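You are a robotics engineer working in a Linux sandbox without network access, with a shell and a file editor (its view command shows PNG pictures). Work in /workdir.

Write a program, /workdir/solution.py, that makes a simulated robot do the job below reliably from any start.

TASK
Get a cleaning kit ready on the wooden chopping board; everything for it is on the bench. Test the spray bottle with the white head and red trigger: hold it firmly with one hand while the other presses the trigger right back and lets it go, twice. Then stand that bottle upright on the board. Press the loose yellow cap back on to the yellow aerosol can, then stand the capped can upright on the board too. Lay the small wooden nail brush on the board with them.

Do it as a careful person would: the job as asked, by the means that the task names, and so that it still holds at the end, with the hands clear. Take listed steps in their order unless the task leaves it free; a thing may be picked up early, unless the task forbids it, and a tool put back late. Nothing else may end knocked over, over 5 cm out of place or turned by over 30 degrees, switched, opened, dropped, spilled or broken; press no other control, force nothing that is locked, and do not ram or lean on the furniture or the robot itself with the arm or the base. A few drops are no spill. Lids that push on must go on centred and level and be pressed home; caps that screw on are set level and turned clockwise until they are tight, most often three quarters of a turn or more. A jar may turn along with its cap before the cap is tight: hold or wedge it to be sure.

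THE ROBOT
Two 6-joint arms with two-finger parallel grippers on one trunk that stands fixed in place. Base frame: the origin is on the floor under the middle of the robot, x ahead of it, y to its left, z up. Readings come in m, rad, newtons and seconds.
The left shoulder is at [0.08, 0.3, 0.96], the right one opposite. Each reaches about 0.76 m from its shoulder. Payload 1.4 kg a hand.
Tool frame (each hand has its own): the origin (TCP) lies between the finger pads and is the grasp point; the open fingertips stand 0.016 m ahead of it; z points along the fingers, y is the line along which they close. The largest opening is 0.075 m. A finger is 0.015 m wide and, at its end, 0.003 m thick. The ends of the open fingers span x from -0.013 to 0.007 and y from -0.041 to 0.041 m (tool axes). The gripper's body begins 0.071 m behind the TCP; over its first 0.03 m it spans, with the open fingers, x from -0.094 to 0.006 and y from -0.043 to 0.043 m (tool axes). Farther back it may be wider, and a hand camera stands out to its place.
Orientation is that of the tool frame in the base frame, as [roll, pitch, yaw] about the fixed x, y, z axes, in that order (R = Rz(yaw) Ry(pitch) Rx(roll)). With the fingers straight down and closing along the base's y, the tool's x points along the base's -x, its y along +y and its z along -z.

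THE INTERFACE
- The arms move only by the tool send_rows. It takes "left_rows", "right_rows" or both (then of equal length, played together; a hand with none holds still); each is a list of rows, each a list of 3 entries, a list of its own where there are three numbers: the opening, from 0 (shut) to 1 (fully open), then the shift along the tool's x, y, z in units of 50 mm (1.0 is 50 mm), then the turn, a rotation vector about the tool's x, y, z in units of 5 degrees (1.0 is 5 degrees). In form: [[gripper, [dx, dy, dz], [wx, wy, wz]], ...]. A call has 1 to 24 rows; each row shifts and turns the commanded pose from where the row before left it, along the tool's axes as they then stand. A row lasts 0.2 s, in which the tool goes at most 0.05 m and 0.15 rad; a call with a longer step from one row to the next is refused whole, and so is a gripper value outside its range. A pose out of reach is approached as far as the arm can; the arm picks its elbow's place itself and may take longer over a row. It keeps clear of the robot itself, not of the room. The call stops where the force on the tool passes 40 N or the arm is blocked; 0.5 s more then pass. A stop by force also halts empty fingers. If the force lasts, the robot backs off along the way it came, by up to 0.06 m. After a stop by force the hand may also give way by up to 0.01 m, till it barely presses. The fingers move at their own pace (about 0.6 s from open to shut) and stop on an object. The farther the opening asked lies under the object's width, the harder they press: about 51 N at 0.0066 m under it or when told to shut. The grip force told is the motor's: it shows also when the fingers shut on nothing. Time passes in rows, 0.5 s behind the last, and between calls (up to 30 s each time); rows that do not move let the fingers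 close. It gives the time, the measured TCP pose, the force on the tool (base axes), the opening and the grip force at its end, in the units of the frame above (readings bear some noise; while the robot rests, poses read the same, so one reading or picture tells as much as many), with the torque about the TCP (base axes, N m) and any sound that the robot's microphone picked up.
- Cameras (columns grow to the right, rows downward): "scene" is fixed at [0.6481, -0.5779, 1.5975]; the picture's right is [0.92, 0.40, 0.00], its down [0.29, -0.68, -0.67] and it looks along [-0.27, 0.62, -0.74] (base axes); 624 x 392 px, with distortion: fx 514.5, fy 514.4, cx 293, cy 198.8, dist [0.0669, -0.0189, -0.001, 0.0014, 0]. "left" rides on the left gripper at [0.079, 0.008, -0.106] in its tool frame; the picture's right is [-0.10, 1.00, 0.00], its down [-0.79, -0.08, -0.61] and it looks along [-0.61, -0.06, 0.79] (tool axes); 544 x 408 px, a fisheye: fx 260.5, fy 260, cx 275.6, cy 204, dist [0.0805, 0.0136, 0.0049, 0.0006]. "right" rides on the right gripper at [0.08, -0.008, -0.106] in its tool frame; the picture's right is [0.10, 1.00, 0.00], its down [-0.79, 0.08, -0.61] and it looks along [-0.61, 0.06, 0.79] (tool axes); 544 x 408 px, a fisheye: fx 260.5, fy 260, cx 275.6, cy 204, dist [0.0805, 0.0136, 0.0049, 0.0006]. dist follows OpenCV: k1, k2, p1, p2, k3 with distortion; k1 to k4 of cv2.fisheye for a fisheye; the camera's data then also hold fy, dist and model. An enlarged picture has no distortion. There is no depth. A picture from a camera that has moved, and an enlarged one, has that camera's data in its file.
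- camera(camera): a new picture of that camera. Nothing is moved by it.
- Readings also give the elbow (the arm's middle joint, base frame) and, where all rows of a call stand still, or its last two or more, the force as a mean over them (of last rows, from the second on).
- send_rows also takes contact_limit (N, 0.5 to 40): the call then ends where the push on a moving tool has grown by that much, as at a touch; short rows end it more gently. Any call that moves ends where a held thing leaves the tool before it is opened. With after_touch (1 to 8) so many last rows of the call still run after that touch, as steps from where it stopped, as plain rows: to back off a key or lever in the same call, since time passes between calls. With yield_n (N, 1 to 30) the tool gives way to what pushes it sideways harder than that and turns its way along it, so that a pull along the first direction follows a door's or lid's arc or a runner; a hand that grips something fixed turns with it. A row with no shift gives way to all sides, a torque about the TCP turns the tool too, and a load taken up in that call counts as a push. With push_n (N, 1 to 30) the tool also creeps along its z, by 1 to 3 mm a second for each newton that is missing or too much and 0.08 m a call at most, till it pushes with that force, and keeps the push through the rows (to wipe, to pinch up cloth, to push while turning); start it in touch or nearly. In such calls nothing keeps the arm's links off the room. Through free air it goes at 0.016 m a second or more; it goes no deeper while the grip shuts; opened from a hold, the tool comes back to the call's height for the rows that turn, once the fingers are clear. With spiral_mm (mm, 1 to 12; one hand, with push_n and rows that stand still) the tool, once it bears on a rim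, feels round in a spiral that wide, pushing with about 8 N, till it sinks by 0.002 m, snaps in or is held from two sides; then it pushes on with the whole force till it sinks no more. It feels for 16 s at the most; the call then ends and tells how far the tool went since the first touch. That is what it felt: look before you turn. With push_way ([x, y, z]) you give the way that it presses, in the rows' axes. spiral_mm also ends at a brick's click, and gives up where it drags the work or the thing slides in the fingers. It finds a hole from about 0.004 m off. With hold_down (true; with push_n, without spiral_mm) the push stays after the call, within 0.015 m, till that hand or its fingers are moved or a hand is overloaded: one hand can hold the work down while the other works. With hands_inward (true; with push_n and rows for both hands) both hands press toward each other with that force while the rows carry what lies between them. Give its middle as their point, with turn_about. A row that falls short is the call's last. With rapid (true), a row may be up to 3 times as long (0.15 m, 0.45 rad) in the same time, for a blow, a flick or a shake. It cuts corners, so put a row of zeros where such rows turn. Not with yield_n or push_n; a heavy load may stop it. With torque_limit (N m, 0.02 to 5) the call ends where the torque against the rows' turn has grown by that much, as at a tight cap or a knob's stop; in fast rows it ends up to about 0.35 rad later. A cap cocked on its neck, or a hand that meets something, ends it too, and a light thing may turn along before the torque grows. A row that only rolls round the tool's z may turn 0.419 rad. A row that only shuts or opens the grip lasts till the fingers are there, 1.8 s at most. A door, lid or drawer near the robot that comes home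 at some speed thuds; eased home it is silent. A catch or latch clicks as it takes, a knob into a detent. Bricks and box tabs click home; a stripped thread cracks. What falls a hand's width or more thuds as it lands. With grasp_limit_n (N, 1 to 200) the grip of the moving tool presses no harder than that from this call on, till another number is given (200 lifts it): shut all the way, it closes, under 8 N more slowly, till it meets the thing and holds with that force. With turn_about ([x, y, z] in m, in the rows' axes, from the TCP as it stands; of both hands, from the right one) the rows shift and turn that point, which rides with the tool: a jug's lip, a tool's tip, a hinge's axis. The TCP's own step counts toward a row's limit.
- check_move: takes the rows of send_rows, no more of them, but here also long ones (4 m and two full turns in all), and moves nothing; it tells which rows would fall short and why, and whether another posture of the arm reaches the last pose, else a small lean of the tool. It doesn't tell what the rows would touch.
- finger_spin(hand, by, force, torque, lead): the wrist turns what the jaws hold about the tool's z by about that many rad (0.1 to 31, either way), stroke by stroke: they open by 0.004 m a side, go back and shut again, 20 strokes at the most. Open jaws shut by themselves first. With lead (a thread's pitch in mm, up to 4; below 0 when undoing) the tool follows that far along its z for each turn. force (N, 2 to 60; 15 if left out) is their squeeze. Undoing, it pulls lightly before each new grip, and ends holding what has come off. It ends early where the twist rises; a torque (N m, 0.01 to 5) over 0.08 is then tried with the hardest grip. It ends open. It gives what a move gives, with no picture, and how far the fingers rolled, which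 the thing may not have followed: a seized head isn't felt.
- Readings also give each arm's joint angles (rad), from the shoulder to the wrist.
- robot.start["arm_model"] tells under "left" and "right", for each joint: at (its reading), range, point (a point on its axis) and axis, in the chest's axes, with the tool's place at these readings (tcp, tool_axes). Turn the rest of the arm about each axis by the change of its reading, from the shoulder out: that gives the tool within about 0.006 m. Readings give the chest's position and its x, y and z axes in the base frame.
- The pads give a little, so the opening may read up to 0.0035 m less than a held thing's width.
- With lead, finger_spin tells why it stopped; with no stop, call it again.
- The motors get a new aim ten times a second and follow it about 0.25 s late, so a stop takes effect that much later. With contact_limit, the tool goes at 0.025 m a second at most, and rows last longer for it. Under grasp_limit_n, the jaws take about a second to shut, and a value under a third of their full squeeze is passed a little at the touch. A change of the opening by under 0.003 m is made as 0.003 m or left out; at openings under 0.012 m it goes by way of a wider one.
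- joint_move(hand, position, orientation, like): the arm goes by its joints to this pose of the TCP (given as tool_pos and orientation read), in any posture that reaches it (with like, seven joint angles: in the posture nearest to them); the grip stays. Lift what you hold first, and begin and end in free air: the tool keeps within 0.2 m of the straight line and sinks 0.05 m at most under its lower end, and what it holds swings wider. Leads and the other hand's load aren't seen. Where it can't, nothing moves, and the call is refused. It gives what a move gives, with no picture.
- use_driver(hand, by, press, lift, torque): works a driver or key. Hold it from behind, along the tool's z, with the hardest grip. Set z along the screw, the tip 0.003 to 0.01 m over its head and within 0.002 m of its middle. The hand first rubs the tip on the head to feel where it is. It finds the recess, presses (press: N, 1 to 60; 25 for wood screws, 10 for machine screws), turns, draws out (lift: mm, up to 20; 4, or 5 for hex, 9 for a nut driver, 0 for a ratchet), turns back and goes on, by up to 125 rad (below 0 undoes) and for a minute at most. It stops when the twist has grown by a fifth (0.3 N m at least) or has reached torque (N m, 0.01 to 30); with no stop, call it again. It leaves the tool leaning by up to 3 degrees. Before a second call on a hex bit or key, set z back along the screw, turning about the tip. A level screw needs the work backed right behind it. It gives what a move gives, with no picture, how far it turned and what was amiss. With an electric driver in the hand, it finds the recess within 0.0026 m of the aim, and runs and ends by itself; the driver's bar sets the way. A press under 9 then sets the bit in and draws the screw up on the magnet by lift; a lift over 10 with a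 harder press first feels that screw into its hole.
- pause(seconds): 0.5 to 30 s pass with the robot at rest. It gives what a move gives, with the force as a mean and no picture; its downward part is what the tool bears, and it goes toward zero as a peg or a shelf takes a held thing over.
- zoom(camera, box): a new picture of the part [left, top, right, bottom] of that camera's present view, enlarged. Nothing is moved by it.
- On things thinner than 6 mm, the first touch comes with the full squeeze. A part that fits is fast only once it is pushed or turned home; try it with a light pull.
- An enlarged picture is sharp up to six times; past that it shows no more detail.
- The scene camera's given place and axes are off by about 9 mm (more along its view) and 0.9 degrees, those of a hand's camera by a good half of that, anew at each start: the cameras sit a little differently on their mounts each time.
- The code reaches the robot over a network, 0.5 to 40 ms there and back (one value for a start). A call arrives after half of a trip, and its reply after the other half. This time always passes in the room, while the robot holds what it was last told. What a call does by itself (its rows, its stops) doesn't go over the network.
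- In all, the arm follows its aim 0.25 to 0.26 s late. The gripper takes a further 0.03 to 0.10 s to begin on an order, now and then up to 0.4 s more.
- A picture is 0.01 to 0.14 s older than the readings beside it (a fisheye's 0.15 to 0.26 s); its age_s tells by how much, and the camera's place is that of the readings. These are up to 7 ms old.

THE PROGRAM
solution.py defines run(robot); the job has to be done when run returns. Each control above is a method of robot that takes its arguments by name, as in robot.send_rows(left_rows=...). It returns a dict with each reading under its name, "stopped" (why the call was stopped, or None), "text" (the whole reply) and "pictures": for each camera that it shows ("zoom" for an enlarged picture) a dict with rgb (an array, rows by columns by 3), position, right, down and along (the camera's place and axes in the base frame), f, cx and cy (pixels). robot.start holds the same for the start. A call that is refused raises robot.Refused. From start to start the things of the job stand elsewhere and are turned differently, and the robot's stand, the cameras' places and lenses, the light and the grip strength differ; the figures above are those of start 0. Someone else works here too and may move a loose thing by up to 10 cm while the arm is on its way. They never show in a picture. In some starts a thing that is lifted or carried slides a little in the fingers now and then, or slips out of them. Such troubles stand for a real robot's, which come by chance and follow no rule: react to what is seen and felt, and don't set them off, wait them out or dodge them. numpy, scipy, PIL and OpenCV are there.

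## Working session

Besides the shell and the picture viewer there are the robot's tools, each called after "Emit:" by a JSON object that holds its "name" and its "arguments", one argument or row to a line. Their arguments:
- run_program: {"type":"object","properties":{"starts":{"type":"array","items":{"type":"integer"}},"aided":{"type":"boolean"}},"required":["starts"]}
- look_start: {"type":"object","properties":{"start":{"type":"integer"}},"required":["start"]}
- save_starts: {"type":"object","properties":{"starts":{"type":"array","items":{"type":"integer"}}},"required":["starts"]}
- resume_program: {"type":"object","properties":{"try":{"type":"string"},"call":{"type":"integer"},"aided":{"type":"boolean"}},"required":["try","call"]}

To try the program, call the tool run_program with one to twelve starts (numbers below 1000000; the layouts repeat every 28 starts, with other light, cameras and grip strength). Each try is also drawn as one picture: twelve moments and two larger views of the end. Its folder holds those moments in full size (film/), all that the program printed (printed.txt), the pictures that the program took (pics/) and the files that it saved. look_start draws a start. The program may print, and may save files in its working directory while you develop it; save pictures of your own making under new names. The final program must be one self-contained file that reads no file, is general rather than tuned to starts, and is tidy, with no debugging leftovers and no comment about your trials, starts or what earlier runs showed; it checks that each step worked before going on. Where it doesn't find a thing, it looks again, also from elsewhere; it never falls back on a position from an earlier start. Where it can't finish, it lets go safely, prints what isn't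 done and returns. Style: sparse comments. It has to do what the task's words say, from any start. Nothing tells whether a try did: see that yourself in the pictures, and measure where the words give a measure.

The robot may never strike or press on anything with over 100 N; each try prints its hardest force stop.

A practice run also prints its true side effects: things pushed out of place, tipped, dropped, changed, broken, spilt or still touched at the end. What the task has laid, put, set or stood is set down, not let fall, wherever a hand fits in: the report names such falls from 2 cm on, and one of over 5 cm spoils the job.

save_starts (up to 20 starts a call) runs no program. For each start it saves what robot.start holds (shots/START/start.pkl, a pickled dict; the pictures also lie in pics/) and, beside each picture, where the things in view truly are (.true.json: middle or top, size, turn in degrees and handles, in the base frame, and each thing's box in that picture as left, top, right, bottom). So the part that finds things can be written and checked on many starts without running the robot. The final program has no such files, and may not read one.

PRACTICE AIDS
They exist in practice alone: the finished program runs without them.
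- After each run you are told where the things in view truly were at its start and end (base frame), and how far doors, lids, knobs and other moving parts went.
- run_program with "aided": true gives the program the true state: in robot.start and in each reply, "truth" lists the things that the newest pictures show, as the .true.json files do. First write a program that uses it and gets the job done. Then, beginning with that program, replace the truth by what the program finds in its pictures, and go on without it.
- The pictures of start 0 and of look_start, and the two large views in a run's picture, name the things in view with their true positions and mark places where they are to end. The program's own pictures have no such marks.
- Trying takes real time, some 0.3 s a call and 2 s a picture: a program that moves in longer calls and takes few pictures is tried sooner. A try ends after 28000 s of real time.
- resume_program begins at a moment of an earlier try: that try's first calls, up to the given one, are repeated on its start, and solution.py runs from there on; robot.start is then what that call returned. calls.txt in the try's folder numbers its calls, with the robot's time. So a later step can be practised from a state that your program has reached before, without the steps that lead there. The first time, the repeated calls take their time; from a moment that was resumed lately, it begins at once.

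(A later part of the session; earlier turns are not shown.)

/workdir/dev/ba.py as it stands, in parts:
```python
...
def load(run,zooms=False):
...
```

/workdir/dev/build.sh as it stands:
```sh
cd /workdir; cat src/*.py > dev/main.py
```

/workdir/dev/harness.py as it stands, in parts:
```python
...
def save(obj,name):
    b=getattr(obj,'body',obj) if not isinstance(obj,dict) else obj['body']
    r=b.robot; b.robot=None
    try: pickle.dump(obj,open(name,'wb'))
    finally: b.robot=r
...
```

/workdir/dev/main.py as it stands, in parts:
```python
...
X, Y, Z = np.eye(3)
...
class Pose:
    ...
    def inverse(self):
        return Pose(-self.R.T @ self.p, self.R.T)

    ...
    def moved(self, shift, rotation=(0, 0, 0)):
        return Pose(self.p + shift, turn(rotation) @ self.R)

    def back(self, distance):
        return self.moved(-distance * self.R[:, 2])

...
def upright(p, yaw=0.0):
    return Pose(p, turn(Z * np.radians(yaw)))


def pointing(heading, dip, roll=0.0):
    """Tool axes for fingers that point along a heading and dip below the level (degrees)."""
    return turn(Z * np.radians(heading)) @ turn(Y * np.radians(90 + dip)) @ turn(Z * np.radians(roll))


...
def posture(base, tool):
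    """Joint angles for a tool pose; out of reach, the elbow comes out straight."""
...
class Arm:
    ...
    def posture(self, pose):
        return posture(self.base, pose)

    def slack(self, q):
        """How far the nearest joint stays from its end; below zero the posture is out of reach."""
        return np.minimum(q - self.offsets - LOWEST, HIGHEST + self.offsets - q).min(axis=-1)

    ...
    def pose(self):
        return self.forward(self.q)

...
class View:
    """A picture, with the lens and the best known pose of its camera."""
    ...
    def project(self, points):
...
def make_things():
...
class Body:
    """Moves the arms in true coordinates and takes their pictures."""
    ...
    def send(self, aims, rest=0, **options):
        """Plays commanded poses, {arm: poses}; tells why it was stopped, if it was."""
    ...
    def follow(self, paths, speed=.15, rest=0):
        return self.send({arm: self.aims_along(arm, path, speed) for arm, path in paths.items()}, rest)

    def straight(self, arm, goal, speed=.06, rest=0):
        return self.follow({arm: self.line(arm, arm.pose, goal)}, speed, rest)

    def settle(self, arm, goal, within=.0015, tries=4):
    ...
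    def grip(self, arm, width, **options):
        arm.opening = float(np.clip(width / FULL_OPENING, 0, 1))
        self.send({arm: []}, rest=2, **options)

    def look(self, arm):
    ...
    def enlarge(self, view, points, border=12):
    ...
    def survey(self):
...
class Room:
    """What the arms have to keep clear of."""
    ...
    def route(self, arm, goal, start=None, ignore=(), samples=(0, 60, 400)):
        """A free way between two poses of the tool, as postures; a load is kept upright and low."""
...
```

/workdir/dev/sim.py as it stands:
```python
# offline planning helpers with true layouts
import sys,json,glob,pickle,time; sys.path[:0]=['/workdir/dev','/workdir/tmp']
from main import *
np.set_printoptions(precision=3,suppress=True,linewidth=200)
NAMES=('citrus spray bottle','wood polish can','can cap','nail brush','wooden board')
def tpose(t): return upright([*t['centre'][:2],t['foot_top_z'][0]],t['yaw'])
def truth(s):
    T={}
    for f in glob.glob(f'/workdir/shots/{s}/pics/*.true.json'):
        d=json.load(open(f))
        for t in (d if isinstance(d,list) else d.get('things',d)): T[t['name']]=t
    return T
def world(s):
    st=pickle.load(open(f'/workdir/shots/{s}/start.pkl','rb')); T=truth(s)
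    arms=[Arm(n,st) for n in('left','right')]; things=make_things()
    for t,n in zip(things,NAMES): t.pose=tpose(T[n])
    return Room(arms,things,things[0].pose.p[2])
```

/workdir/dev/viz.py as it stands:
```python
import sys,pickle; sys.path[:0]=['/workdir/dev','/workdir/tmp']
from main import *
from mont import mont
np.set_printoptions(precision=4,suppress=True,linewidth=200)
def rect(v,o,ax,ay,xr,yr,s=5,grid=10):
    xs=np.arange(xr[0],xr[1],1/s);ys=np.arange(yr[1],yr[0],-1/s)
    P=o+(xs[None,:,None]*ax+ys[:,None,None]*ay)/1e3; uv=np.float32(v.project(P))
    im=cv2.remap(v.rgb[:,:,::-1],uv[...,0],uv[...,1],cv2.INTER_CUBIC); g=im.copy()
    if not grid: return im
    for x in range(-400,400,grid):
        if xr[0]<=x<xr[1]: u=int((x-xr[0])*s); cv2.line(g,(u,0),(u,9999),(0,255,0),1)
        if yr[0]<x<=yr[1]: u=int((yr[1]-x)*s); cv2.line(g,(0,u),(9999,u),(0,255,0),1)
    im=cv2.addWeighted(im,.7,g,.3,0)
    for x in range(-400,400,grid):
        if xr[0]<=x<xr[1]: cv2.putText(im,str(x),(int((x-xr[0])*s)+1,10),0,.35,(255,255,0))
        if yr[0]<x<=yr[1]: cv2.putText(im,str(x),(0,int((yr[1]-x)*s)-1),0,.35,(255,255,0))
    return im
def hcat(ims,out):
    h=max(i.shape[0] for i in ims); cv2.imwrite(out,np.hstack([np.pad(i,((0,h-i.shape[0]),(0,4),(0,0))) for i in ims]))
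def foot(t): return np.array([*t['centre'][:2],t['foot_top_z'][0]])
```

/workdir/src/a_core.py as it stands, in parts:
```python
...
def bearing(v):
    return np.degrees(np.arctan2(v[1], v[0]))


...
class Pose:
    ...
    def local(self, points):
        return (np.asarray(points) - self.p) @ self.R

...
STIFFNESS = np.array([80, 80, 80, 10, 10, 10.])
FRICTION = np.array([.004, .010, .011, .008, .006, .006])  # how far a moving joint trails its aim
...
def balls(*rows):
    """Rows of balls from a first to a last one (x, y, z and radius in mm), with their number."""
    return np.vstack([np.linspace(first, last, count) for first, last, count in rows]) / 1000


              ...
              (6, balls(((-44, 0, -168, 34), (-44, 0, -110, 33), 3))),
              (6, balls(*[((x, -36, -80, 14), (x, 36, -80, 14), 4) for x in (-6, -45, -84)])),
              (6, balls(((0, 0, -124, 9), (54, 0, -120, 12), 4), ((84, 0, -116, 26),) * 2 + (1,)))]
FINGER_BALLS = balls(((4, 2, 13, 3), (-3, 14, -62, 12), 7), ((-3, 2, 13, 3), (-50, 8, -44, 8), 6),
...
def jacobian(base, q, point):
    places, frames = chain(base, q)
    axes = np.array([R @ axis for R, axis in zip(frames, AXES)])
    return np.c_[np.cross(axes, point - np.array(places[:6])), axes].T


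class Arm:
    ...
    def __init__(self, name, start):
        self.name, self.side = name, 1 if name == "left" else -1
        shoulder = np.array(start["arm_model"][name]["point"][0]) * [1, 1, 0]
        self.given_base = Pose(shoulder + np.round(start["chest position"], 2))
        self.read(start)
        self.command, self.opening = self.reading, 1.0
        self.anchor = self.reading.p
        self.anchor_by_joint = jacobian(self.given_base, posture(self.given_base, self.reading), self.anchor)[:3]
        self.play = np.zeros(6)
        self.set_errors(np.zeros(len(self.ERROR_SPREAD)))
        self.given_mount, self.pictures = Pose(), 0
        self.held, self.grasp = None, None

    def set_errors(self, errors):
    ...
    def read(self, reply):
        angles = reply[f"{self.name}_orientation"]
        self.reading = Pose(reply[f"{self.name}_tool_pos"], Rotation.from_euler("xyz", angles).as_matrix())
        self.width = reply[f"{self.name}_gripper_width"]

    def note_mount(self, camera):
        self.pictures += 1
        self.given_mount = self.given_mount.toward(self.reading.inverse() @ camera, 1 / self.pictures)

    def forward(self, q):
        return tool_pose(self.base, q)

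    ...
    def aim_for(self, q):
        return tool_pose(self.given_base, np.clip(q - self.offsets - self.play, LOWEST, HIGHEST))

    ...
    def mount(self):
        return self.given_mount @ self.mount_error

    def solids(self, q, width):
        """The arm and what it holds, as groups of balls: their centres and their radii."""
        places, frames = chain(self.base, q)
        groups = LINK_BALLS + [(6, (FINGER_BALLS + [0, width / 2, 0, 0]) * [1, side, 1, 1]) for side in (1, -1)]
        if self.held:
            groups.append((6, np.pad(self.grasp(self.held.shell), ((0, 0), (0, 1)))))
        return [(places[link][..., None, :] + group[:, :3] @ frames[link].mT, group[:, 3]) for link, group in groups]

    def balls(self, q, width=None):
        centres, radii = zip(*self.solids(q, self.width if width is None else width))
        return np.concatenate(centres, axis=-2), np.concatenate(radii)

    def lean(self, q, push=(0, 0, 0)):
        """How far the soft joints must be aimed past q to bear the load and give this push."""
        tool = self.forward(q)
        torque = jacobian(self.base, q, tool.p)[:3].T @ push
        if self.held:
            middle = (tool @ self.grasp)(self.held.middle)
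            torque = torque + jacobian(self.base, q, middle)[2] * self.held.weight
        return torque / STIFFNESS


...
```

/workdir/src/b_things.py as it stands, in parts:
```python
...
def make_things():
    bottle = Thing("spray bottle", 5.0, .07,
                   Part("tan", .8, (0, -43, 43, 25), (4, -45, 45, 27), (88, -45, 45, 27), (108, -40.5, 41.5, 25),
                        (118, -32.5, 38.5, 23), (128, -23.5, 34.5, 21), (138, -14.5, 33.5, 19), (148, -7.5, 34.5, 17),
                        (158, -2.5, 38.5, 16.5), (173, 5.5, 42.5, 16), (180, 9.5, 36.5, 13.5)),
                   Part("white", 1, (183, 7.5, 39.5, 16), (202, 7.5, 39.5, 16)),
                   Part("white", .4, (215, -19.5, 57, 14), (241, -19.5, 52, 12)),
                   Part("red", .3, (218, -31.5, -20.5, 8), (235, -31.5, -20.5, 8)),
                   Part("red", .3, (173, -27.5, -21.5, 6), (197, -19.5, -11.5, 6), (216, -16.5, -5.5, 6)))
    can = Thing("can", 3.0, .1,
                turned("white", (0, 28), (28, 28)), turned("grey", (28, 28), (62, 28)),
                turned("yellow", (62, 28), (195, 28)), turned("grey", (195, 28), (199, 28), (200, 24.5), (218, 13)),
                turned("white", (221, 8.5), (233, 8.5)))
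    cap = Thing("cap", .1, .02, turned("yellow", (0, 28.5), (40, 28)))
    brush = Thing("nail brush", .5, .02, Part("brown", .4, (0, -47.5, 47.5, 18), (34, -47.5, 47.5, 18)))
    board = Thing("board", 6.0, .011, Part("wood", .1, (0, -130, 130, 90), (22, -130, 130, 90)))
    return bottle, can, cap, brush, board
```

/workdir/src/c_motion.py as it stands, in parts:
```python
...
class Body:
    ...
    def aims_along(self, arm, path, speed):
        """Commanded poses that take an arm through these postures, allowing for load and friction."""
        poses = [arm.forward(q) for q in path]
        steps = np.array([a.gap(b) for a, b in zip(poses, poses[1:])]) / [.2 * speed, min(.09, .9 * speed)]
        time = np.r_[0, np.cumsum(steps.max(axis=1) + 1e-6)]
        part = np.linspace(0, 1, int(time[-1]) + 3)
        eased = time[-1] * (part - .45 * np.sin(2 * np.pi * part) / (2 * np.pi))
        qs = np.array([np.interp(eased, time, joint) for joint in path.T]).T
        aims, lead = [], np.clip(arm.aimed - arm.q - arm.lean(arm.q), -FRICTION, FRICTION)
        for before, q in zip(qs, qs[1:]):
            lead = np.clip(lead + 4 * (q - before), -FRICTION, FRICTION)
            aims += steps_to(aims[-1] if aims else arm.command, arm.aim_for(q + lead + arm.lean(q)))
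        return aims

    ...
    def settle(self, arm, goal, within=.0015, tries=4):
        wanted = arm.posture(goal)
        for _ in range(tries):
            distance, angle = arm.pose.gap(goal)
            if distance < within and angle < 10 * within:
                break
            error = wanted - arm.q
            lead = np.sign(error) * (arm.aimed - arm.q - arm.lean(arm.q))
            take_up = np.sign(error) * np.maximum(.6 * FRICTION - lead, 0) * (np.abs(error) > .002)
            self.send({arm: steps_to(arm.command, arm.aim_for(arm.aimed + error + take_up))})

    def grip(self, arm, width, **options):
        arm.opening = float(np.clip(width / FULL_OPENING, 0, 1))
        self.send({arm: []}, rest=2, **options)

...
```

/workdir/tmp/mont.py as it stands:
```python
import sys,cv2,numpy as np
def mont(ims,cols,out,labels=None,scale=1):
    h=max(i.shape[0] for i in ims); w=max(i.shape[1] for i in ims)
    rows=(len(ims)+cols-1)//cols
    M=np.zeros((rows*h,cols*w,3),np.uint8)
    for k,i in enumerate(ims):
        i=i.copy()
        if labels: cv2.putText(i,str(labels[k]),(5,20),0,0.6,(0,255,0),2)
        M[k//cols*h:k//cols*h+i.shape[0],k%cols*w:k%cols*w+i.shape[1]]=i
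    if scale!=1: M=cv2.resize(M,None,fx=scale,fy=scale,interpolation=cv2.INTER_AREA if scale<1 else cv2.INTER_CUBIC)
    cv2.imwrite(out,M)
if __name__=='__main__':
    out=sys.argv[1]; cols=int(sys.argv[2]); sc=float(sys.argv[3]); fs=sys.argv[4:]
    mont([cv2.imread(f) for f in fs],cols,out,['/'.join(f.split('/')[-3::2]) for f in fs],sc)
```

```bash
cd /workdir && cat > dev/exp.py <<'E'
from main import *
import harness
from sim import NAMES,tpose
class Exp:
    def __init__(s,robot):
        s.body=B=Body(robot); s.V=B.survey(); s.T=robot.truth; s.things=make_things(); s.Z=[]
        for t,n in zip(s.things,NAMES): t.pose=tpose(s.T[n])
        s.W=Room(B.arms,s.things,s.things[0].pose.p[2]); s.T0=dict(s.T)
    def go(s,a,g,speed=.15,ignore=()):
        p=s.W.route(a,g,ignore=ignore,samples=(0,60,400,1200)); assert p is not None,('no route',a.slack(a.posture(g)))
        s.body.follow({a:p},speed,1); print('go',a.name,((a.pose.p-g.p)*1e3).round(1))
    def zoom(s,a,tag,P):
        v=s.body.look(a); z=s.body.enlarge(v,P,8); s.Z.append((tag,v,z,dict(s.T))); return z
    def scene(s,tag,P):
        r=s.body.robot; v=View(r.camera(camera='scene')['pictures']['scene']); px=v.project(P); lo,hi=np.clip([px.min(0)-30,px.max(0)+30],0,v.size)
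        if (hi-lo).min()>20: s.Z.append((tag,v,View(r.zoom(camera='scene',box=[int(x) for x in(*lo,*hi)])['pictures']['zoom']),dict(s.T)))
    def show(s,*names):
        for n in names: print('   ',{k:v for k,v in s.T[n].items() if k not in('box','size')})
E
cat > solution.py <<'E'
import sys; sys.path.insert(0,'/workdir/dev')
from exp import *
@harness.wrap
def run(robot):
  E=Exp(robot); B=E.body; L,R=B.arms; bottle,can,cap,brush,board=E.things
  harness.save(E,f'state{robot.n}.pkl')
  try:
    top=lambda: bottle.pose(np.array([[x,y,z] for x in(-.06,.08) for y in (-.02,.02) for z in(.1,.25)]))
    g=bottle.pose@Pose([.0135+.002,0,.148],pointing(70,10))
    E.go(L,Pose([.55,.14,1.10],pointing(-80,15)))
    E.go(R,g.back(.07)); B.straight(R,g); B.settle(R,g); E.zoom(L,'open',top())
    B.grip(R,0,grasp_limit_n=60); B.send({R:[]},3); print('width',R.width); E.zoom(L,'shut',top()); E.show(NAMES[0])
    R.held,R.grasp=bottle,R.pose.inverse()@bottle.pose
    B.straight(R,g.moved(.03*Z),rest=3); print((R.pose.p-g.p)*1e3,R.width, robot.log[-1][3]['text']); bottle.pose=R.pose@R.grasp; E.zoom(L,'lift',top()); E.show(NAMES[0]); E.zoom(R,'lift',bottle.pose(bottle.shell))
    E.go(L,Pose([.45,.30,1.13],pointing(-60,10)))
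    b=upright([.47,.06,E.W.bench+.05],0); E.go(R,b@R.grasp.inverse(),.08); bottle.pose=R.pose@R.grasp; print(bottle.pose.p,R.width)
    E.zoom(L,'mid',top()); E.show(NAMES[0],'spray head','citrus spray trigger')
    g=bottle.pose@Pose([.008,.008,.191],pointing(-90,-5))
    E.go(L,g.back(.07)); E.zoom(L,'pre',top()); harness.save(E,f'state{robot.n}.pkl')
    B.straight(L,g.back(.03),.04); B.settle(L,g.back(.03));E.zoom(L,'near',top())
    print(B.straight(L,g,.03)); B.settle(L,g); E.zoom(L,'at',top()); E.scene('at',top())
    for i in range(2):
        B.grip(L,0,grasp_limit_n=30); B.send({L:[]},3); print('pinch',L.width); E.zoom(L,'pinch',top());E.show(NAMES[0],'citrus spray trigger')
        B.grip(L,.075); B.send({L:[]},3); E.zoom(L,'open',top());E.show('citrus spray trigger')
  finally: harness.save(E,'data.pkl')
E
cat > dev/zs.py <<'E'
import sys; sys.path.insert(0,'/workdir/dev')
from viz import *
from exp import Exp
E=pickle.load(open(sys.argv[1]+'/data.pkl','rb'))
mont([z.rgb[::-1,::-1,::-1] if v.arm else z.rgb[:,:,::-1] for t,v,z,T in E.Z],int(sys.argv[2]),'/workdir/tmp/m0.png',[f'{i} {z[0]}' for i,z in enumerate(E.Z)],float(sys.argv[3]))
E
```

```text
(no output)
```

Emit:
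{"name": "run_program", "arguments": {
  "starts": [4],
  "aided": true
}}

```text
start 4: the program ran to its end; ended at 63 s after 52 calls; force stops 0; side effects: citrus spray is still touched; citrus spray trigger is still touched; picture: runs/009_start4/film.png
truly, at the start (base frame, m): citrus spray bottle middle [0.579, -0.135, 0.958], turned 0.0 degrees; citrus spray trigger middle [0.563, -0.135, 1.056], turned to -0.0 degrees (shut 0.0, open 19.0); board top [0.551, 0.115, 0.88], turned -90.0 degrees; wood polish can middle [0.478, -0.104, 0.968], turned -109.0 degrees; nail brush middle [0.534, 0.395, 0.875], turned 6.0 degrees; can cap middle [0.493, -0.215, 0.878], turned -90.0 degrees; wooden board middle [0.551, 0.115, 0.869], turned -90.0 degrees; bench left drawer middle [0.612, 0.341, 0.733], slid to 0.0 (shut 0.0, open 0.32); wood polish button middle [0.478, -0.104, 1.086], slid to -0.0 (shut 0.0, open 0.003); wooden spoon middle [0.566, -0.535, 0.866], turned -90.0 degrees; spray head middle [0.591, -0.135, 0.988], turned 0.0 degrees; bench middle drawer middle [0.616, -0.109, 0.733], slid to 0.0 (shut 0.0, open 0.32); lot card middle [0.76, -0.368, 0.858], turned -101.0 degrees; bench right drawer middle [0.62, -0.559, 0.733], slid to 0.0 (shut 0.0, open 0.32); dinner plate middle [0.79, 0.217, 0.87], turned -90.0 degrees
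truly, at the end (base frame, m): citrus spray bottle middle [0.478, 0.063, 1.029], turned 13.0 degrees; citrus spray trigger middle [0.46, 0.069, 1.125], turned to 14.9 degrees (shut 0.0, open 19.0); board top [0.551, 0.115, 0.88], turned -90.0 degrees; wood polish can middle [0.478, -0.104, 0.968], turned -109.0 degrees; nail brush middle [0.534, 0.395, 0.875], turned 6.0 degrees; spray head middle [0.487, 0.068, 1.059], turned 13.0 degrees; wood polish button middle [0.478, -0.104, 1.086], slid to -0.0 (shut 0.0, open 0.003); wooden board middle [0.551, 0.115, 0.869], turned -90.0 degrees; can cap middle [0.493, -0.215, 0.878], turned -90.0 degrees; slate middle [0.792, -0.033, 0.862], turned -90.0 degrees; dinner plate middle [0.79, 0.217, 0.87], turned -90.0 degrees; bench middle drawer middle [0.616, -0.109, 0.733], slid to 0.0 (shut 0.0, open 0.32)
truly, parts that move: citrus spray trigger turns from 0 (shut) to 19 (open) degrees: -0 at the start, -0 to 14.9 on the way, 14.9 at the end; bench left drawer slides from 0 (shut) to 320 (open) mm: 0 at the start, 0 to 0 on the way, 0 at the end; wood polish button slides from 0 (shut) to 3 (open) mm: -0 at the start, -0 to -0 on the way, -0 at the end; bench middle drawer slides from 0 (shut) to 320 (open) mm: 0 at the start, 0 to 0 on the way, 0 at the end; bench right drawer slides from 0 (shut) to 320 (open) mm: 0 at the start, 0 to 0 on the way, 0 at the end; spray starch button slides from 0 (shut) to 3 (open) mm: -0 at the start, -0 to -0 on the way, -0 at the end
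EXC
                                                                 ^^^^^^^^^^^^^
AssertionError: ('no route', np.float64(-1.0658785800598027))
real 129
```

```bash
cd /workdir && cat runs/009_start4/out.txt | cut -c1-260; python dev/zs.py runs/009_start4 5 .7
```

```text
go left [ 0.9 -0.2  0.9]
go right [-2.  -1.  -5.3]
   !! 39 ['heard: click']
width 0.0468
    {'name': 'citrus spray bottle', 'centre': [0.584, -0.137, 0.96], 'yaw': 12.0, 'tilt': 7, 'foot_top_z': [0.858, 1.063]}
[ 0.755  0.025 44.375] 0.0468 t: 51.5
left_tool_pos: [0.5422, 0.1433, 1.1103]
left_orientation: [3.018, 1.33, 1.63]
left_contact_force: [-6.0, -2.0, -1.7]
left_mean force: [-5.33, -1.74, -2.18]
left_ft_torque: [0.05, 0.02, 0.08]
left_gripper_width: 0.0749
left_grip_force: 0.1
left_joint angles: [0.017, 0.569, 0.0, 0.976, 0.901, 0.312, -0.88]
left_elbow: [0.222, 0.2969, 1.182]
right_tool_pos: [0.5797, -0.1348, 1.0653]
right_orientation: [-2.471, 1.417, -1.252]
right_contact_force: [0.0, 0.6, -5.0]
right_mean force: [-0.51, 0.36, -4.95]
right_ft_torque: [-0.01, -0.03, -0.09]
right_gripper_width: 0.0468
right_grip_force: 50.6
right_joint angles: [0.037, 0.478, 0.0, 1.506, -0.108, 0.408, -0.377]
right_elbow: [0.2009, -0.2949, 1.1938]
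right joints allow a turn about the tool's z of: [2.443, -1.571]
chest position: [0.0, 0.0002, 0.96]
chest axes: [[1.0, 0.0, 0.0], [0.0, 1.0, 0.0], [0.0, 0.0, 1.0]]
    {'name': 'citrus spray bottle', 'centre': [0.585, -0.135, 1.003], 'yaw': 13.0, 'tilt': 7, 'foot_top_z': [0.899, 1.107]}
go left [-2.2 -0.7 -2.4]
go right [ 2.   2.1 18.1]
[0.479 0.068 0.926] 0.0464
    {'name': 'citrus spray bottle', 'centre': [0.478, 0.063, 1.029], 'yaw': 13.0, 'tilt': 7, 'foot_top_z': [0.924, 1.133]}
    {'name': 'spray head', 'centre': [0.487, 0.068, 1.059], 'yaw': 13.0, 'tilt': 7, 'foot_top_z': [0.944, 1.174]}
    {'name': 'citrus spray trigger', 'centre': [0.46, 0.069, 1.125], 'handles': [[0.458, 0.067, 1.114]], 'moves': 'turns', 'axis': [0.22, -0.97, 0.1], 'pivot': [0.459, 0.071, 1.147], 'now': 14.9, 'shut_open': [0.0, 19.0]}
Traceback (most recent call last):
  File "/workdir/dev/harness.py", line 26, in run
    try: fn(r)
         ~~^^^
  File "solution.py", line 19, in run
    E.go(L,g.back(.07)); E.zoom(L,'pre',top()); harness.save(E,f'state{robot.n}.pkl')
    ~~~~^^^^^^^^^^^^^^^
  File "/workdir/dev/exp.py", line 10, in go
    p=s.W.route(a,g,ignore=ignore,samples=(0,60,400,1200)); assert p is not None,('no route',a.slack(a.posture(g)))
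                                                                   ^^^^^^^^^^^^^
AssertionError: ('no route', np.float64(-1.0658785800598027))
real 129
```

View /workdir/tmp/m0.png

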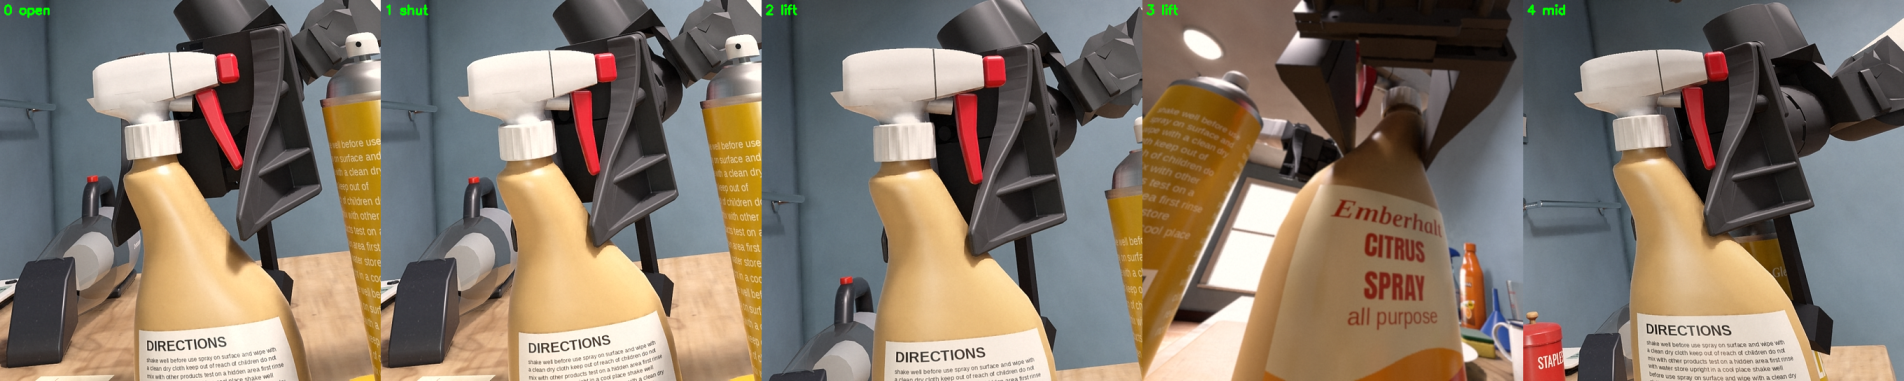

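```bash
cd /workdir && cat > tmp/o2.py <<'E'
import sys; sys.path.insert(0,'/workdir/dev')
from viz import *
from sim import *
D=pickle.load(open('/workdir/runs/008_start4/data.pkl','rb')); B=D['body']; ims=[]
for i in (18,19):
    v=D['Z'][i][1]; im=cv2.resize(v.rgb[:,:,::-1],None,fx=1.6,fy=1.6); im=np.uint8(255*(im/255)**.6)
    a,rd,w=v.readings[1]; a.reading=rd; a.play*=0
    for c,r in zip(*a.balls(a.q,w)):
        p=(v.project(c)+.5)*1.6; cv2.circle(im,tuple(p.astype(int)),int(1.6*r*v.f[0]/v.pose.local(c)[2]),(0,255,0),1)
    ims.append(im[::-1,::-1])
hcat(ims,'tmp/m0.png')
for s in range(28):
    T=truth(s); b=tpose(T[NAMES[0]]); o=f'{s} can {b.local(T[NAMES[1]]["centre"])[:2]}'
    for n,t in T.items():
        p=b.local(t['centre'])
        if p[1]<-.09 and p[0]<.16 and p[2]>-.01 and n not in NAMES: o+=f' | {n} {p[:2]} {t["size"]} {t["yaw"]-b.yaw:.0f}'
    t=T.get('bench middle drawer')
    if t and s%4==0: o+=f' drawer {b.local(t["centre"])} {t["size"]}'
    if s%2==0: print(o)
E
python tmp/o2.py
```

```text
Traceback (most recent call last):
  File "/workdir/tmp/o2.py", line 15, in <module>
    p=b.local(t['centre'])
              ~^^^^^^^^^^
KeyError: 'centre'
```

View /workdir/tmp/m0.png

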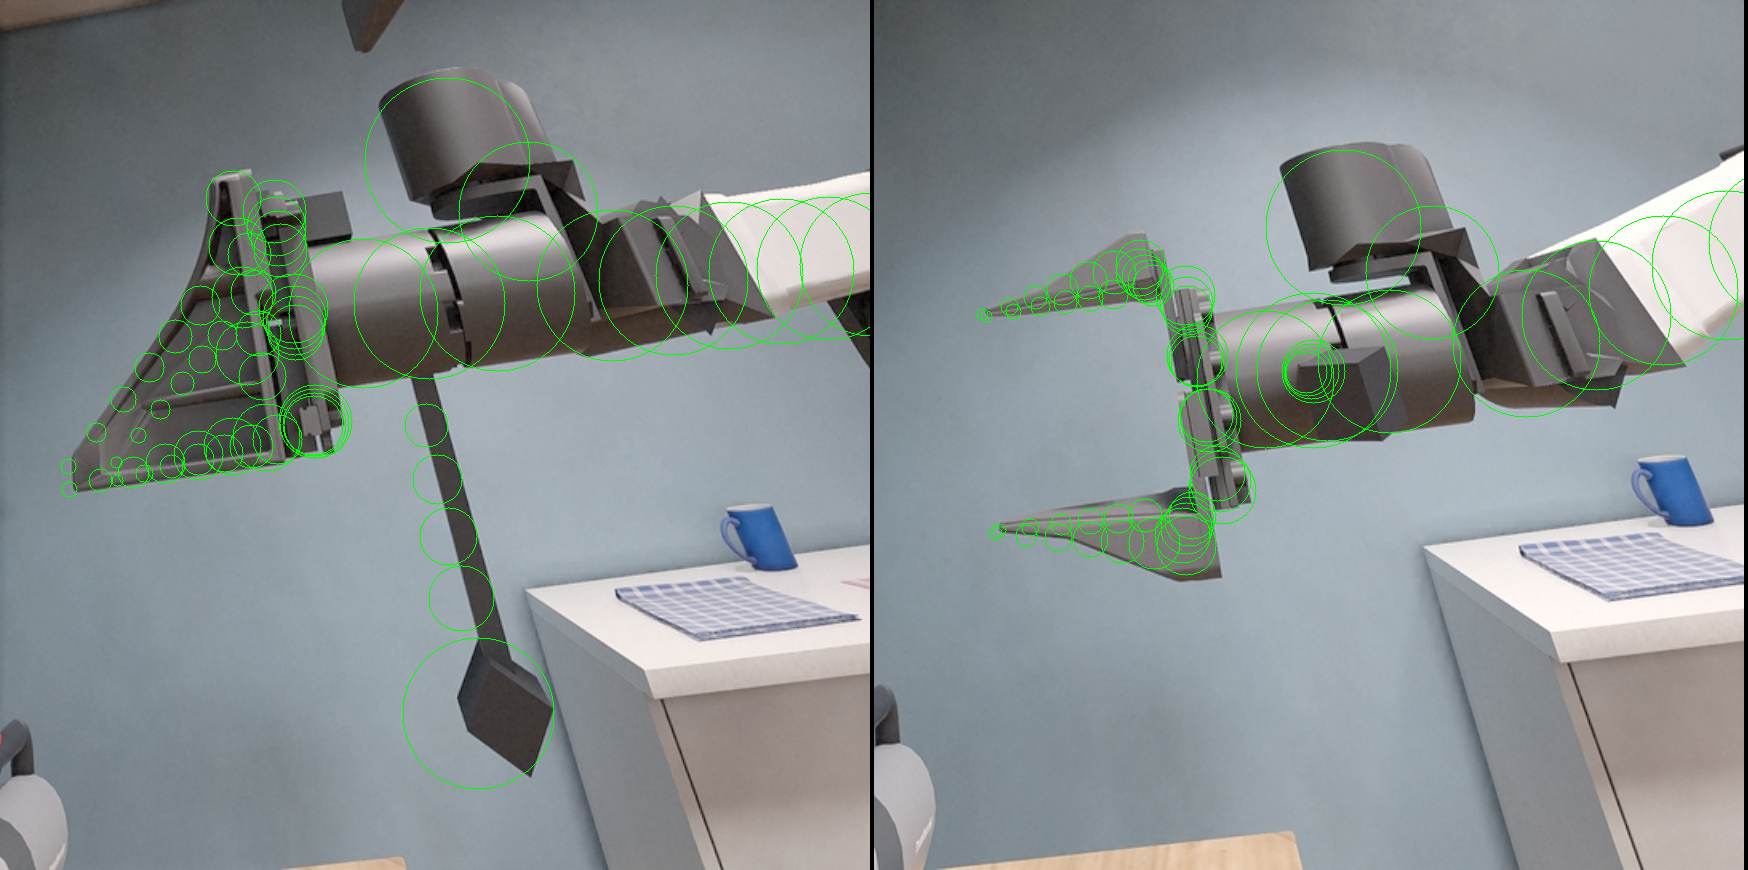

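```bash
cd /workdir && cat > tmp/o2.py <<'E'
import sys; sys.path.insert(0,'/workdir/dev')
from viz import *
from sim import *
D=pickle.load(open('/workdir/runs/008_start4/data.pkl','rb')); B=D['body']; print(B.right.mount.p,B.right.mount([0,0,-.015]))
for s in range(28):
    T=truth(s); b=tpose(T[NAMES[0]]); o=f'{s} can {b.local(T[NAMES[1]]["centre"])[:2]}'
    for n,t in T.items():
        if 'centre' not in t: continue
        p=b.local(t['centre'])
        if p[0]<.2 and p[2]>-.01 and n not in NAMES and 'spray' not in n and 'button' not in n: o+=f' | {n[-5:]} {p[:2]}'+(f' {t["size"]} {t["yaw"]-b.yaw:.0f}' if s<3 else '')
    t=T.get('bench middle drawer')
    if t: o+=f' drawer {b.local(t["centre"])[0]:.3f}'+(f' {t["size"]}' if s<3 else '')
    if s%2==0: print(o)
E
python tmp/o2.py
```

```text
[ 0.086 -0.004 -0.116] [ 0.095 -0.005 -0.128]Traceback (most recent call last):
  File "/workdir/tmp/o2.py", line 12, in <module>
    if t: o+=f' drawer {b.local(t["centre"])[0]:.3f}'+(f' {t["size"]}' if s<3 else '')
                                                           ~^^^^^^^^
KeyError: 'size'
```

```bash
cd /workdir && sed -i 's/t\["size"\]/t.get("size")/g; s/b.local(t\["centre"\])\[0\]/b.local(t["handles"][0])[0]/' tmp/o2.py && python tmp/o2.py
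```

```text
[ 0.086 -0.004 -0.116] [ 0.095 -0.005 -0.128]
0 can [-0.124  0.016] | spoon [-0.013 -0.4  ] [0.239, 0.048, 0.015] -90 |  card [ 0.18  -0.234] [0.127, 0.076, 0.0] -101 drawer -0.161 None
2 can [-0.133  0.059] | spoon [-0.013 -0.401] [0.239, 0.048, 0.015] -90 |  card [ 0.181 -0.234] [0.127, 0.076, 0.0] -101 drawer -0.161 None
4 can [-0.101  0.031] | spoon [-0.013 -0.4  ] |  card [ 0.181 -0.233] drawer -0.160
6 can [-0.13   0.074] | spoon [-0.017 -0.4  ] |  card [ 0.179 -0.235] drawer -0.161
8 can [-0.054  0.08 ] | spoon [-0.014 -0.4  ] |  card [ 0.18  -0.234] drawer -0.161
10 can [-0.122  0.018] | spoon [-0.018 -0.399] |  card [ 0.178 -0.236] drawer -0.160
12 can [-0.127  0.018] | spoon [-0.016 -0.4  ] |  card [ 0.179 -0.234] drawer -0.160
14 can [-0.107  0.008] | spoon [-0.017 -0.4  ] |  card [ 0.178 -0.235] drawer -0.161
16 can [-0.11   0.066] | spoon [-0.019 -0.4  ] |  card [ 0.177 -0.236] drawer -0.160
18 can [-0.114  0.005] | spoon [-0.014 -0.4  ] |  card [ 0.18  -0.234] drawer -0.160
20 can [-0.096  0.012] | spoon [-0.015 -0.4  ] |  card [ 0.18  -0.235] drawer -0.160
22 can [-0.091  0.072] | spoon [-0.018 -0.399] |  card [ 0.178 -0.236] drawer -0.161
24 can [-0.133 -0.001] | spoon [-0.018 -0.401] |  card [ 0.178 -0.237] drawer -0.160
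26 can [-0.127  0.052] | spoon [-0.016 -0.4  ] |  card [ 0.178 -0.235] drawer -0.160
```

```bash
cd /workdir && python - <<'E'
s=open('/workdir/src/a_core.py').read()
s=s.replace('''              (6, balls(*[((x, -36, -80, 14), (x, 36, -80, 14), 4) for x in (-6, -45, -84)])),
              (6, balls(((0, 0, -124, 9), (54, 0, -120, 12), 4), ((84, 0, -116, 26),) * 2 + (1,)))]''','''              (6, balls(*[((x, -36, -82, 13), (x, 36, -82, 13), 4) for x in (-6, -45, -84)])),
              (6, balls(((0, 0, -122, 9), (64, 0, -124, 11), 5)))]''')
s=s.replace('''        if self.held:
            groups.append(''','''        groups.append((6, np.array([[*self.mount(-.014 * Z), .022]])))
        if self.held:
            groups.append(''')
s=s.replace('''        self.held, self.grasp = None, None
''','''        self.note_mount(View(start["pictures"][name]).given)
        self.held, self.grasp, self.load = None, None, 0.0
''')
s=s.replace('''    def lean(self, q, push=(0, 0, 0)):
        """How far the soft joints must be aimed past q to bear the load and give this push."""
        tool = self.forward(q)
        torque = jacobian(self.base, q, tool.p)[:3].T @ push
        if self.held:
            middle = (tool @ self.grasp)(self.held.middle)
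            torque = torque + jacobian(self.base, q, middle)[2] * self.held.weight
        return torque / STIFFNESS
''','''    def give(self, q):
        """How far the soft joints must be aimed past q for each newton of load."""
        tool = self.forward(q)
        return jacobian(self.base, q, (tool @ self.grasp)(self.held.middle) if self.held else tool.p)[2] / STIFFNESS

    def lean(self, q):
        return self.load * self.give(q)

    @property
    def lead(self):
        return self.aimed - self.q - self.lean(self.q)
''')
open('/workdir/src/a_core.py','w').write(s)
s=open('/workdir/src/c_motion.py').read()
s=s.replace("np.clip(arm.aimed - arm.q - arm.lean(arm.q), -FRICTION","np.clip(arm.lead, -FRICTION").replace('''            lead = np.sign(error) * (arm.aimed - arm.q - arm.lean(arm.q))
''','').replace(".6 * FRICTION - lead, 0",".6 * FRICTION - np.sign(error) * arm.lead, 0")
s=s.replace('''    def grip(self''','''    def bear(self, arm, load, q=None, rows=3, rest=0):
        """Changes the upward force at the tool without moving it; below zero it presses down."""
        q = arm.q if q is None else q
        start, arm.load = arm.aimed, load
        return self.send({arm: [arm.aim_for(aim) for aim in np.linspace(start, q + arm.lean(q), rows + 1)[1:]]}, rest)

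    def weigh(self, arm):
        give = arm.give(arm.q) / FRICTION
        arm.load += give @ (arm.lead / FRICTION) / (give @ give)

    def grip(self''')
open('/workdir/src/c_motion.py','w').write(s)
E
sed -i 's/"spray bottle", 5.0/"spray bottle", 3.2/; s/"can", 3.0/"can", 2.5/' src/b_things.py; sh dev/build.sh
cat >> dev/exp.py <<'E'
    def true(s,t):
        s.body.robot.camera(camera='scene'); [s.body.robot.camera(camera=a.name) for a in s.body.arms]
        n=NAMES[s.things.index(t)]; s.show(n); return tpose(s.T[n]).moved([.002,0,.001])
    def pick(s,a,t,g,force=60,lift=.03):
        B=s.body; s.go(a,g.back(.07)); B.straight(a,g); B.settle(a,g); print('at',((a.pose.p-g.p)*1e3).round(1))
        B.grip(a,0,grasp_limit_n=force); B.send({a:[]},2); print(t.name,'width',a.width)
        a.held,a.grasp=t,a.pose.inverse()@t.pose; B.bear(a,t.weight); B.straight(a,g.moved(lift*Z),rest=1); print('lift',((a.pose.p-g.p)*1e3).round(1),a.lead); B.weigh(a); print('load',a.load)
    def place(s,a,where):
        B=s.body; t=a.held; g=where@a.grasp.inverse(); s.go(a,g.moved(.025*Z),.1); B.straight(a,g,.03); print('down',((a.pose.p-g.p)*1e3).round(1)); B.bear(a,0); print('borne',((a.pose.p-g.p)*1e3).round(1))
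        t.pose=a.pose@a.grasp; a.held=None; B.grip(a,.075); B.send({a:[]},1); print('open',((a.pose.p-g.p)*1e3).round(1),a.width); B.straight(a,a.pose.back(.07))
E
cat > solution.py <<'E'
import sys; sys.path.insert(0,'/workdir/dev')
from exp import *
@harness.wrap
def run(robot):
  E=Exp(robot); B=E.body; L,R=B.arms; bottle,can,cap,brush,board=E.things; z0=E.W.bench
  rad=lambda a,p: bearing(p-a.base.p)
  try:
    top=lambda: bottle.pose(np.array([[x,y,z] for x in(-.06,.08) for y in (-.02,.02) for z in(.07,.25)]))
    E.go(L,Pose([.52,.16,1.08],pointing(-70,25)))
    h=rad(R,can.pose.p); can.pose=upright(can.pose.p,h)
    E.pick(R,can,can.pose@Pose([.006,0,.135],pointing(0,20)),lift=.06); E.zoom(L,'can',(R.pose@R.grasp)(can.shell))
    p=bottle.pose([-.085,-.195,0]); E.place(R,upright(p,rad(R,p))); print(p); can.pose=E.true(can)
    E.pick(R,bottle,bottle.pose@Pose([.0,0,.10],pointing(0,16)),lift=.045);bottle.pose=R.pose@R.grasp; E.zoom(L,'lift',top()); E.show(NAMES[0]); E.zoom(R,'lift',bottle.pose(bottle.shell))
    E.go(L,Pose([.45,.28,1.13],pointing(-50,10)))
    b=upright([.55,-.01,z0+.045],40); E.go(R,b@R.grasp.inverse(),.08); bottle.pose=R.pose@R.grasp; print(bottle.pose.p,R.width)
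    g=bottle.pose@Pose([.008,.008,.191],pointing(-90,-5))
    E.go(L,g.back(.07)); E.zoom(L,'pre',top()); E.show(NAMES[0],'citrus spray trigger'); harness.save(E,f'state{robot.n}.pkl')
    print(B.straight(L,g,.03)); B.settle(L,g); E.zoom(L,'at',top()); E.scene('at',top())
    for f in (10,30):
        B.grip(L,0,grasp_limit_n=f); B.send({L:[]},3); print('pinch',L.width,R.width); E.zoom(L,'pinch',top());E.show(NAMES[0],'citrus spray trigger')
        B.grip(L,.075); B.send({L:[]},3); E.zoom(L,'open',top());E.show('citrus spray trigger')
    B.straight(L,g.back(.08)); E.go(L,Pose([.40,.30,1.10],pointing(-45,25)))
    E.place(R,upright(board.pose.p+[.03,.02,.022],40)); E.true(bottle)
    E.go(L,Pose([.45,-.10,1.15],pointing(-70,25)))
    h=rad(R,cap.pose.p); cap.pose=upright(cap.pose.p,h)
    E.pick(R,cap,cap.pose@Pose([.002,0,.026],pointing(0,55)),15); E.zoom(R,'cap',(R.pose@R.grasp)(cap.shell)); E.true(cap)
    w=upright(can.pose.p+.245*Z,rad(R,can.pose.p)); g=w@R.grasp.inverse(); E.go(R,g,.1); B.settle(R,g)
    P=np.vstack([w(cap.shell),w(cap.shell)-.08*Z]); E.zoom(R,'over',P); E.zoom(L,'over',P); E.show('can cap',NAMES[1]); harness.save(E,f'state{robot.n}.pkl')
    g=g.moved(-.047*Z); B.straight(R,g,.025); print((R.pose.p-g.p)*1e3); E.zoom(R,'on',P); E.zoom(L,'on',P); E.show('can cap',NAMES[1]); q=R.q
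    for f in (5,10,15,20,25,30):
        r=B.bear(R,-f,q,rest=2); print(f,r,(R.pose.p-g.p)*1e3,R.q-q,robot.log[-1][3].get('right_mean force'),R.width); robot.camera(camera='left'); E.show('can cap',NAMES[1])
        if r: break
    E.zoom(L,'press',P); B.bear(R,0,rows=8); R.held=None; B.grip(R,.075); B.straight(R,R.pose.back(.07)); E.zoom(L,'done',P);E.zoom(R,'done',P);E.show('can cap',NAMES[1])
  finally: harness.save(E,'data.pkl')
E
```

```text
(no output)
```

Emit:
{"name": "run_program", "arguments": {
  "starts": [4],
  "aided": true
}}

```text
start 4: the program ran to its end; ended at 131 s after 116 calls; force stops 0; side effects: polish can/cap is still touched; picture: runs/010_start4/film.png
truly, at the start (base frame, m): citrus spray bottle middle [0.579, -0.135, 0.958], turned 0.0 degrees; citrus spray trigger middle [0.563, -0.135, 1.056], turned to -0.0 degrees (shut 0.0, open 19.0); board top [0.551, 0.115, 0.88], turned -90.0 degrees; wood polish can middle [0.478, -0.104, 0.968], turned -109.0 degrees; nail brush middle [0.534, 0.395, 0.875], turned 6.0 degrees; can cap middle [0.493, -0.215, 0.878], turned -90.0 degrees; wooden board middle [0.551, 0.115, 0.869], turned -90.0 degrees; bench left drawer middle [0.612, 0.341, 0.733], slid to 0.0 (shut 0.0, open 0.32); wood polish button middle [0.478, -0.104, 1.086], slid to -0.0 (shut 0.0, open 0.003); wooden spoon middle [0.566, -0.535, 0.866], turned -90.0 degrees; spray head middle [0.591, -0.135, 0.988], turned 0.0 degrees; bench middle drawer middle [0.616, -0.109, 0.733], slid to 0.0 (shut 0.0, open 0.32); lot card middle [0.76, -0.368, 0.858], turned -101.0 degrees; bench right drawer middle [0.62, -0.559, 0.733], slid to 0.0 (shut 0.0, open 0.32); dinner plate middle [0.79, 0.217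, 0.87], turned -90.0 degrees
truly, at the end (base frame, m): citrus spray bottle middle [0.582, 0.133, 0.98], turned 38.0 degrees; citrus spray trigger middle [0.569, 0.123, 1.078], turned to -0.0 degrees (shut 0.0, open 19.0); board top [0.551, 0.115, 0.88], turned -90.0 degrees; wood polish can middle [0.494, -0.331, 0.968], turned -139.0 degrees; nail brush middle [0.534, 0.395, 0.875], turned 6.0 degrees; can cap middle [0.491, -0.217, 0.905], turned -89.0 degrees; wood polish button middle [0.494, -0.331, 1.086], slid to -0.0 (shut 0.0, open 0.003); spray head middle [0.591, 0.14, 1.01], turned 38.0 degrees; bench middle drawer middle [0.616, -0.109, 0.733], slid to 0.0 (shut 0.0, open 0.32); lot card middle [0.76, -0.368, 0.858], turned -101.0 degrees; wooden board middle [0.551, 0.115, 0.869], turned -90.0 degrees; wooden spoon middle [0.566, -0.535, 0.866], turned -90.0 degrees; slate middle [0.792, -0.033, 0.862], turned -90.0 degrees; bench right drawer middle [0.62, -0.559, 0.733], slid to 0.0 (shut 0.0, open 0.32); lot card middle [0.895, -0.392, 0.858], turned -73.0 degrees
truly, parts that move: citrus spray trigger turns from 0 (shut) to 19 (open) degrees: -0 at the start, -0 to -0 on the way, -0 at the end; bench left drawer slides from 0 (shut) to 320 (open) mm: 0 at the start, 0 to 0 on the way, 0 at the end; wood polish button slides from 0 (shut) to 3 (open) mm: -0 at the start, -0 to -0 on the way, -0 at the end; bench middle drawer slides from 0 (shut) to 320 (open) mm: 0 at the start, 0 to 0 on the way, 0 at the end; bench right drawer slides from 0 (shut) to 320 (open) mm: 0 at the start, 0 to 0 on the way, 0 at the end; spray starch button slides from 0 (shut) to 3 (open) mm: -0 at the start, -0 to -0 on the way, -0 at the end
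EXC
                                                                  ^^^^^^^^^^^^^
AssertionError: ('no route', np.float64(0.2665171474263215))
real 290
```

```bash
cd /workdir && cat runs/010_start4/out.txt | cut -c1-150; python dev/zs.py runs/010_start4 6 .6
```

```text
go left [ 2.1 -0.4  1.6]
go right [-0.7 -1.3 -3.4]
at [ 1.  -0.6  0. ]
can width 0.0551
lift [-4.8 -1.3 45.5] [ 0.002 -0.019 -0.019 -0.027  0.004  0.006]
load 4.095346047536399
go right [-1.3 -1.8 -1.8]
down [0.4 1.6 0.9]
borne [-0.2  0.4 -0.4]
open [ 0.   1.1 -0.4] 0.0749
[ 0.494 -0.33   0.858]
    {'name': 'wood polish can', 'centre': [0.494, -0.331, 0.968], 'yaw': -139.0, 'tilt': 0, 'foot_top_z': [0.858, 1.077]}
go right [-0.4 -1.3  0.9]
at [ 1.  -0.3 -0.1]
spray bottle width 0.0518
lift [ 1.2  1.3 50.2] [ 0.005 -0.005 -0.013  0.027 -0.013  0.008]
load 2.2252837053364147
    {'name': 'citrus spray bottle', 'centre': [0.58, -0.135, 1.006], 'yaw': 1.0, 'tilt': 1, 'foot_top_z': [0.905, 1.106]}
go left [-0.  -0.8 -0.5]
go right [-2.1 -0.1 -1.5]
[ 0.547 -0.01   0.902] 0.0518
go left [-1.4 -0.1 -2. ]
    {'name': 'citrus spray bottle', 'centre': [0.549, -0.01, 1.003], 'yaw': 41.0, 'tilt': 0, 'foot_top_z': [0.902, 1.103]}
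    {'name': 'citrus spray trigger', 'centre': [0.537, -0.02, 1.101], 'handles': [[0.533, -0.024, 1.092]], 'moves': 'turns', 'axis': [0.65, -0.76, 0.0
None
pinch 0.0 0.0518
    {'name': 'citrus spray bottle', 'centre': [0.562, -0.031, 1.002], 'yaw': 36.0, 'tilt': 10, 'foot_top_z': [0.896, 1.109]}
    {'name': 'citrus spray trigger', 'centre': [0.535, -0.051, 1.096], 'handles': [[0.532, -0.053, 1.086]], 'moves': 'turns', 'axis': [0.59, -0.8, 0.0
    {'name': 'citrus spray trigger', 'centre': [0.536, -0.048, 1.097], 'handles': [[0.532, -0.051, 1.087]], 'moves': 'turns', 'axis': [0.61, -0.79, 0.
pinch 0.0 0.0518
    {'name': 'citrus spray bottle', 'centre': [0.562, -0.031, 1.002], 'yaw': 36.0, 'tilt': 10, 'foot_top_z': [0.896, 1.108]}
    {'name': 'citrus spray trigger', 'centre': [0.536, -0.051, 1.095], 'handles': [[0.532, -0.054, 1.086]], 'moves': 'turns', 'axis': [0.59, -0.81, -0
    {'name': 'citrus spray trigger', 'centre': [0.536, -0.049, 1.096], 'handles': [[0.532, -0.052, 1.087]], 'moves': 'turns', 'axis': [0.61, -0.79, -0
go left [-1.3 -0.5  1. ]
go right [-1.3 -1.   1.6]
down [-0.2 -1.   6.4]
borne [-0.3 -0.9  6. ]
open [-0.6 -0.6  6. ] 0.0749
    {'name': 'citrus spray bottle', 'centre': [0.582, 0.133, 0.98], 'yaw': 38.0, 'tilt': 0, 'foot_top_z': [0.88, 1.079]}
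   !! 105 ['left hand out of reach, approached as far as the arm can: row 10 (row 10: the arm would meet the other arm; short by 0.03 m and 0.035 rad)
go left [-27.4 154.7  39.7]
go right [-2.8 -0.9 -1.1]
at [-1.   0.1  0.1]
cap width 0.0551
lift [-0.3  0.2 29.8] [ 0.003 -0.012 -0.008  0.003  0.    -0.001]
load 0.2941572714185129
    {'name': 'can cap', 'centre': [0.491, -0.217, 0.905], 'yaw': -89.0, 'tilt': 1, 'foot_top_z': [0.885, 0.925]}
Traceback (most recent call last):
  File "/workdir/dev/harness.py", line 26, in run
    try: fn(r)
         ~~^^^
  File "solution.py", line 27, in run
    w=upright(can.pose.p+.245*Z,rad(R,can.pose.p)); g=w@R.grasp.inverse(); E.go(R,g,.1); B.settle(R,g)
                                                                           ~~~~^^^^^^^^
  File "/workdir/dev/exp.py", line 10, in go
    p=s.W.route(a,g,ignore=ignore,samples=(0,60,400,1200)); assert p is not None,('no route',a.slack(a.posture(g)))
                                                                   ^^^^^^^^^^^^^
AssertionError: ('no route', np.float64(0.2665171474263215))
real 290
```

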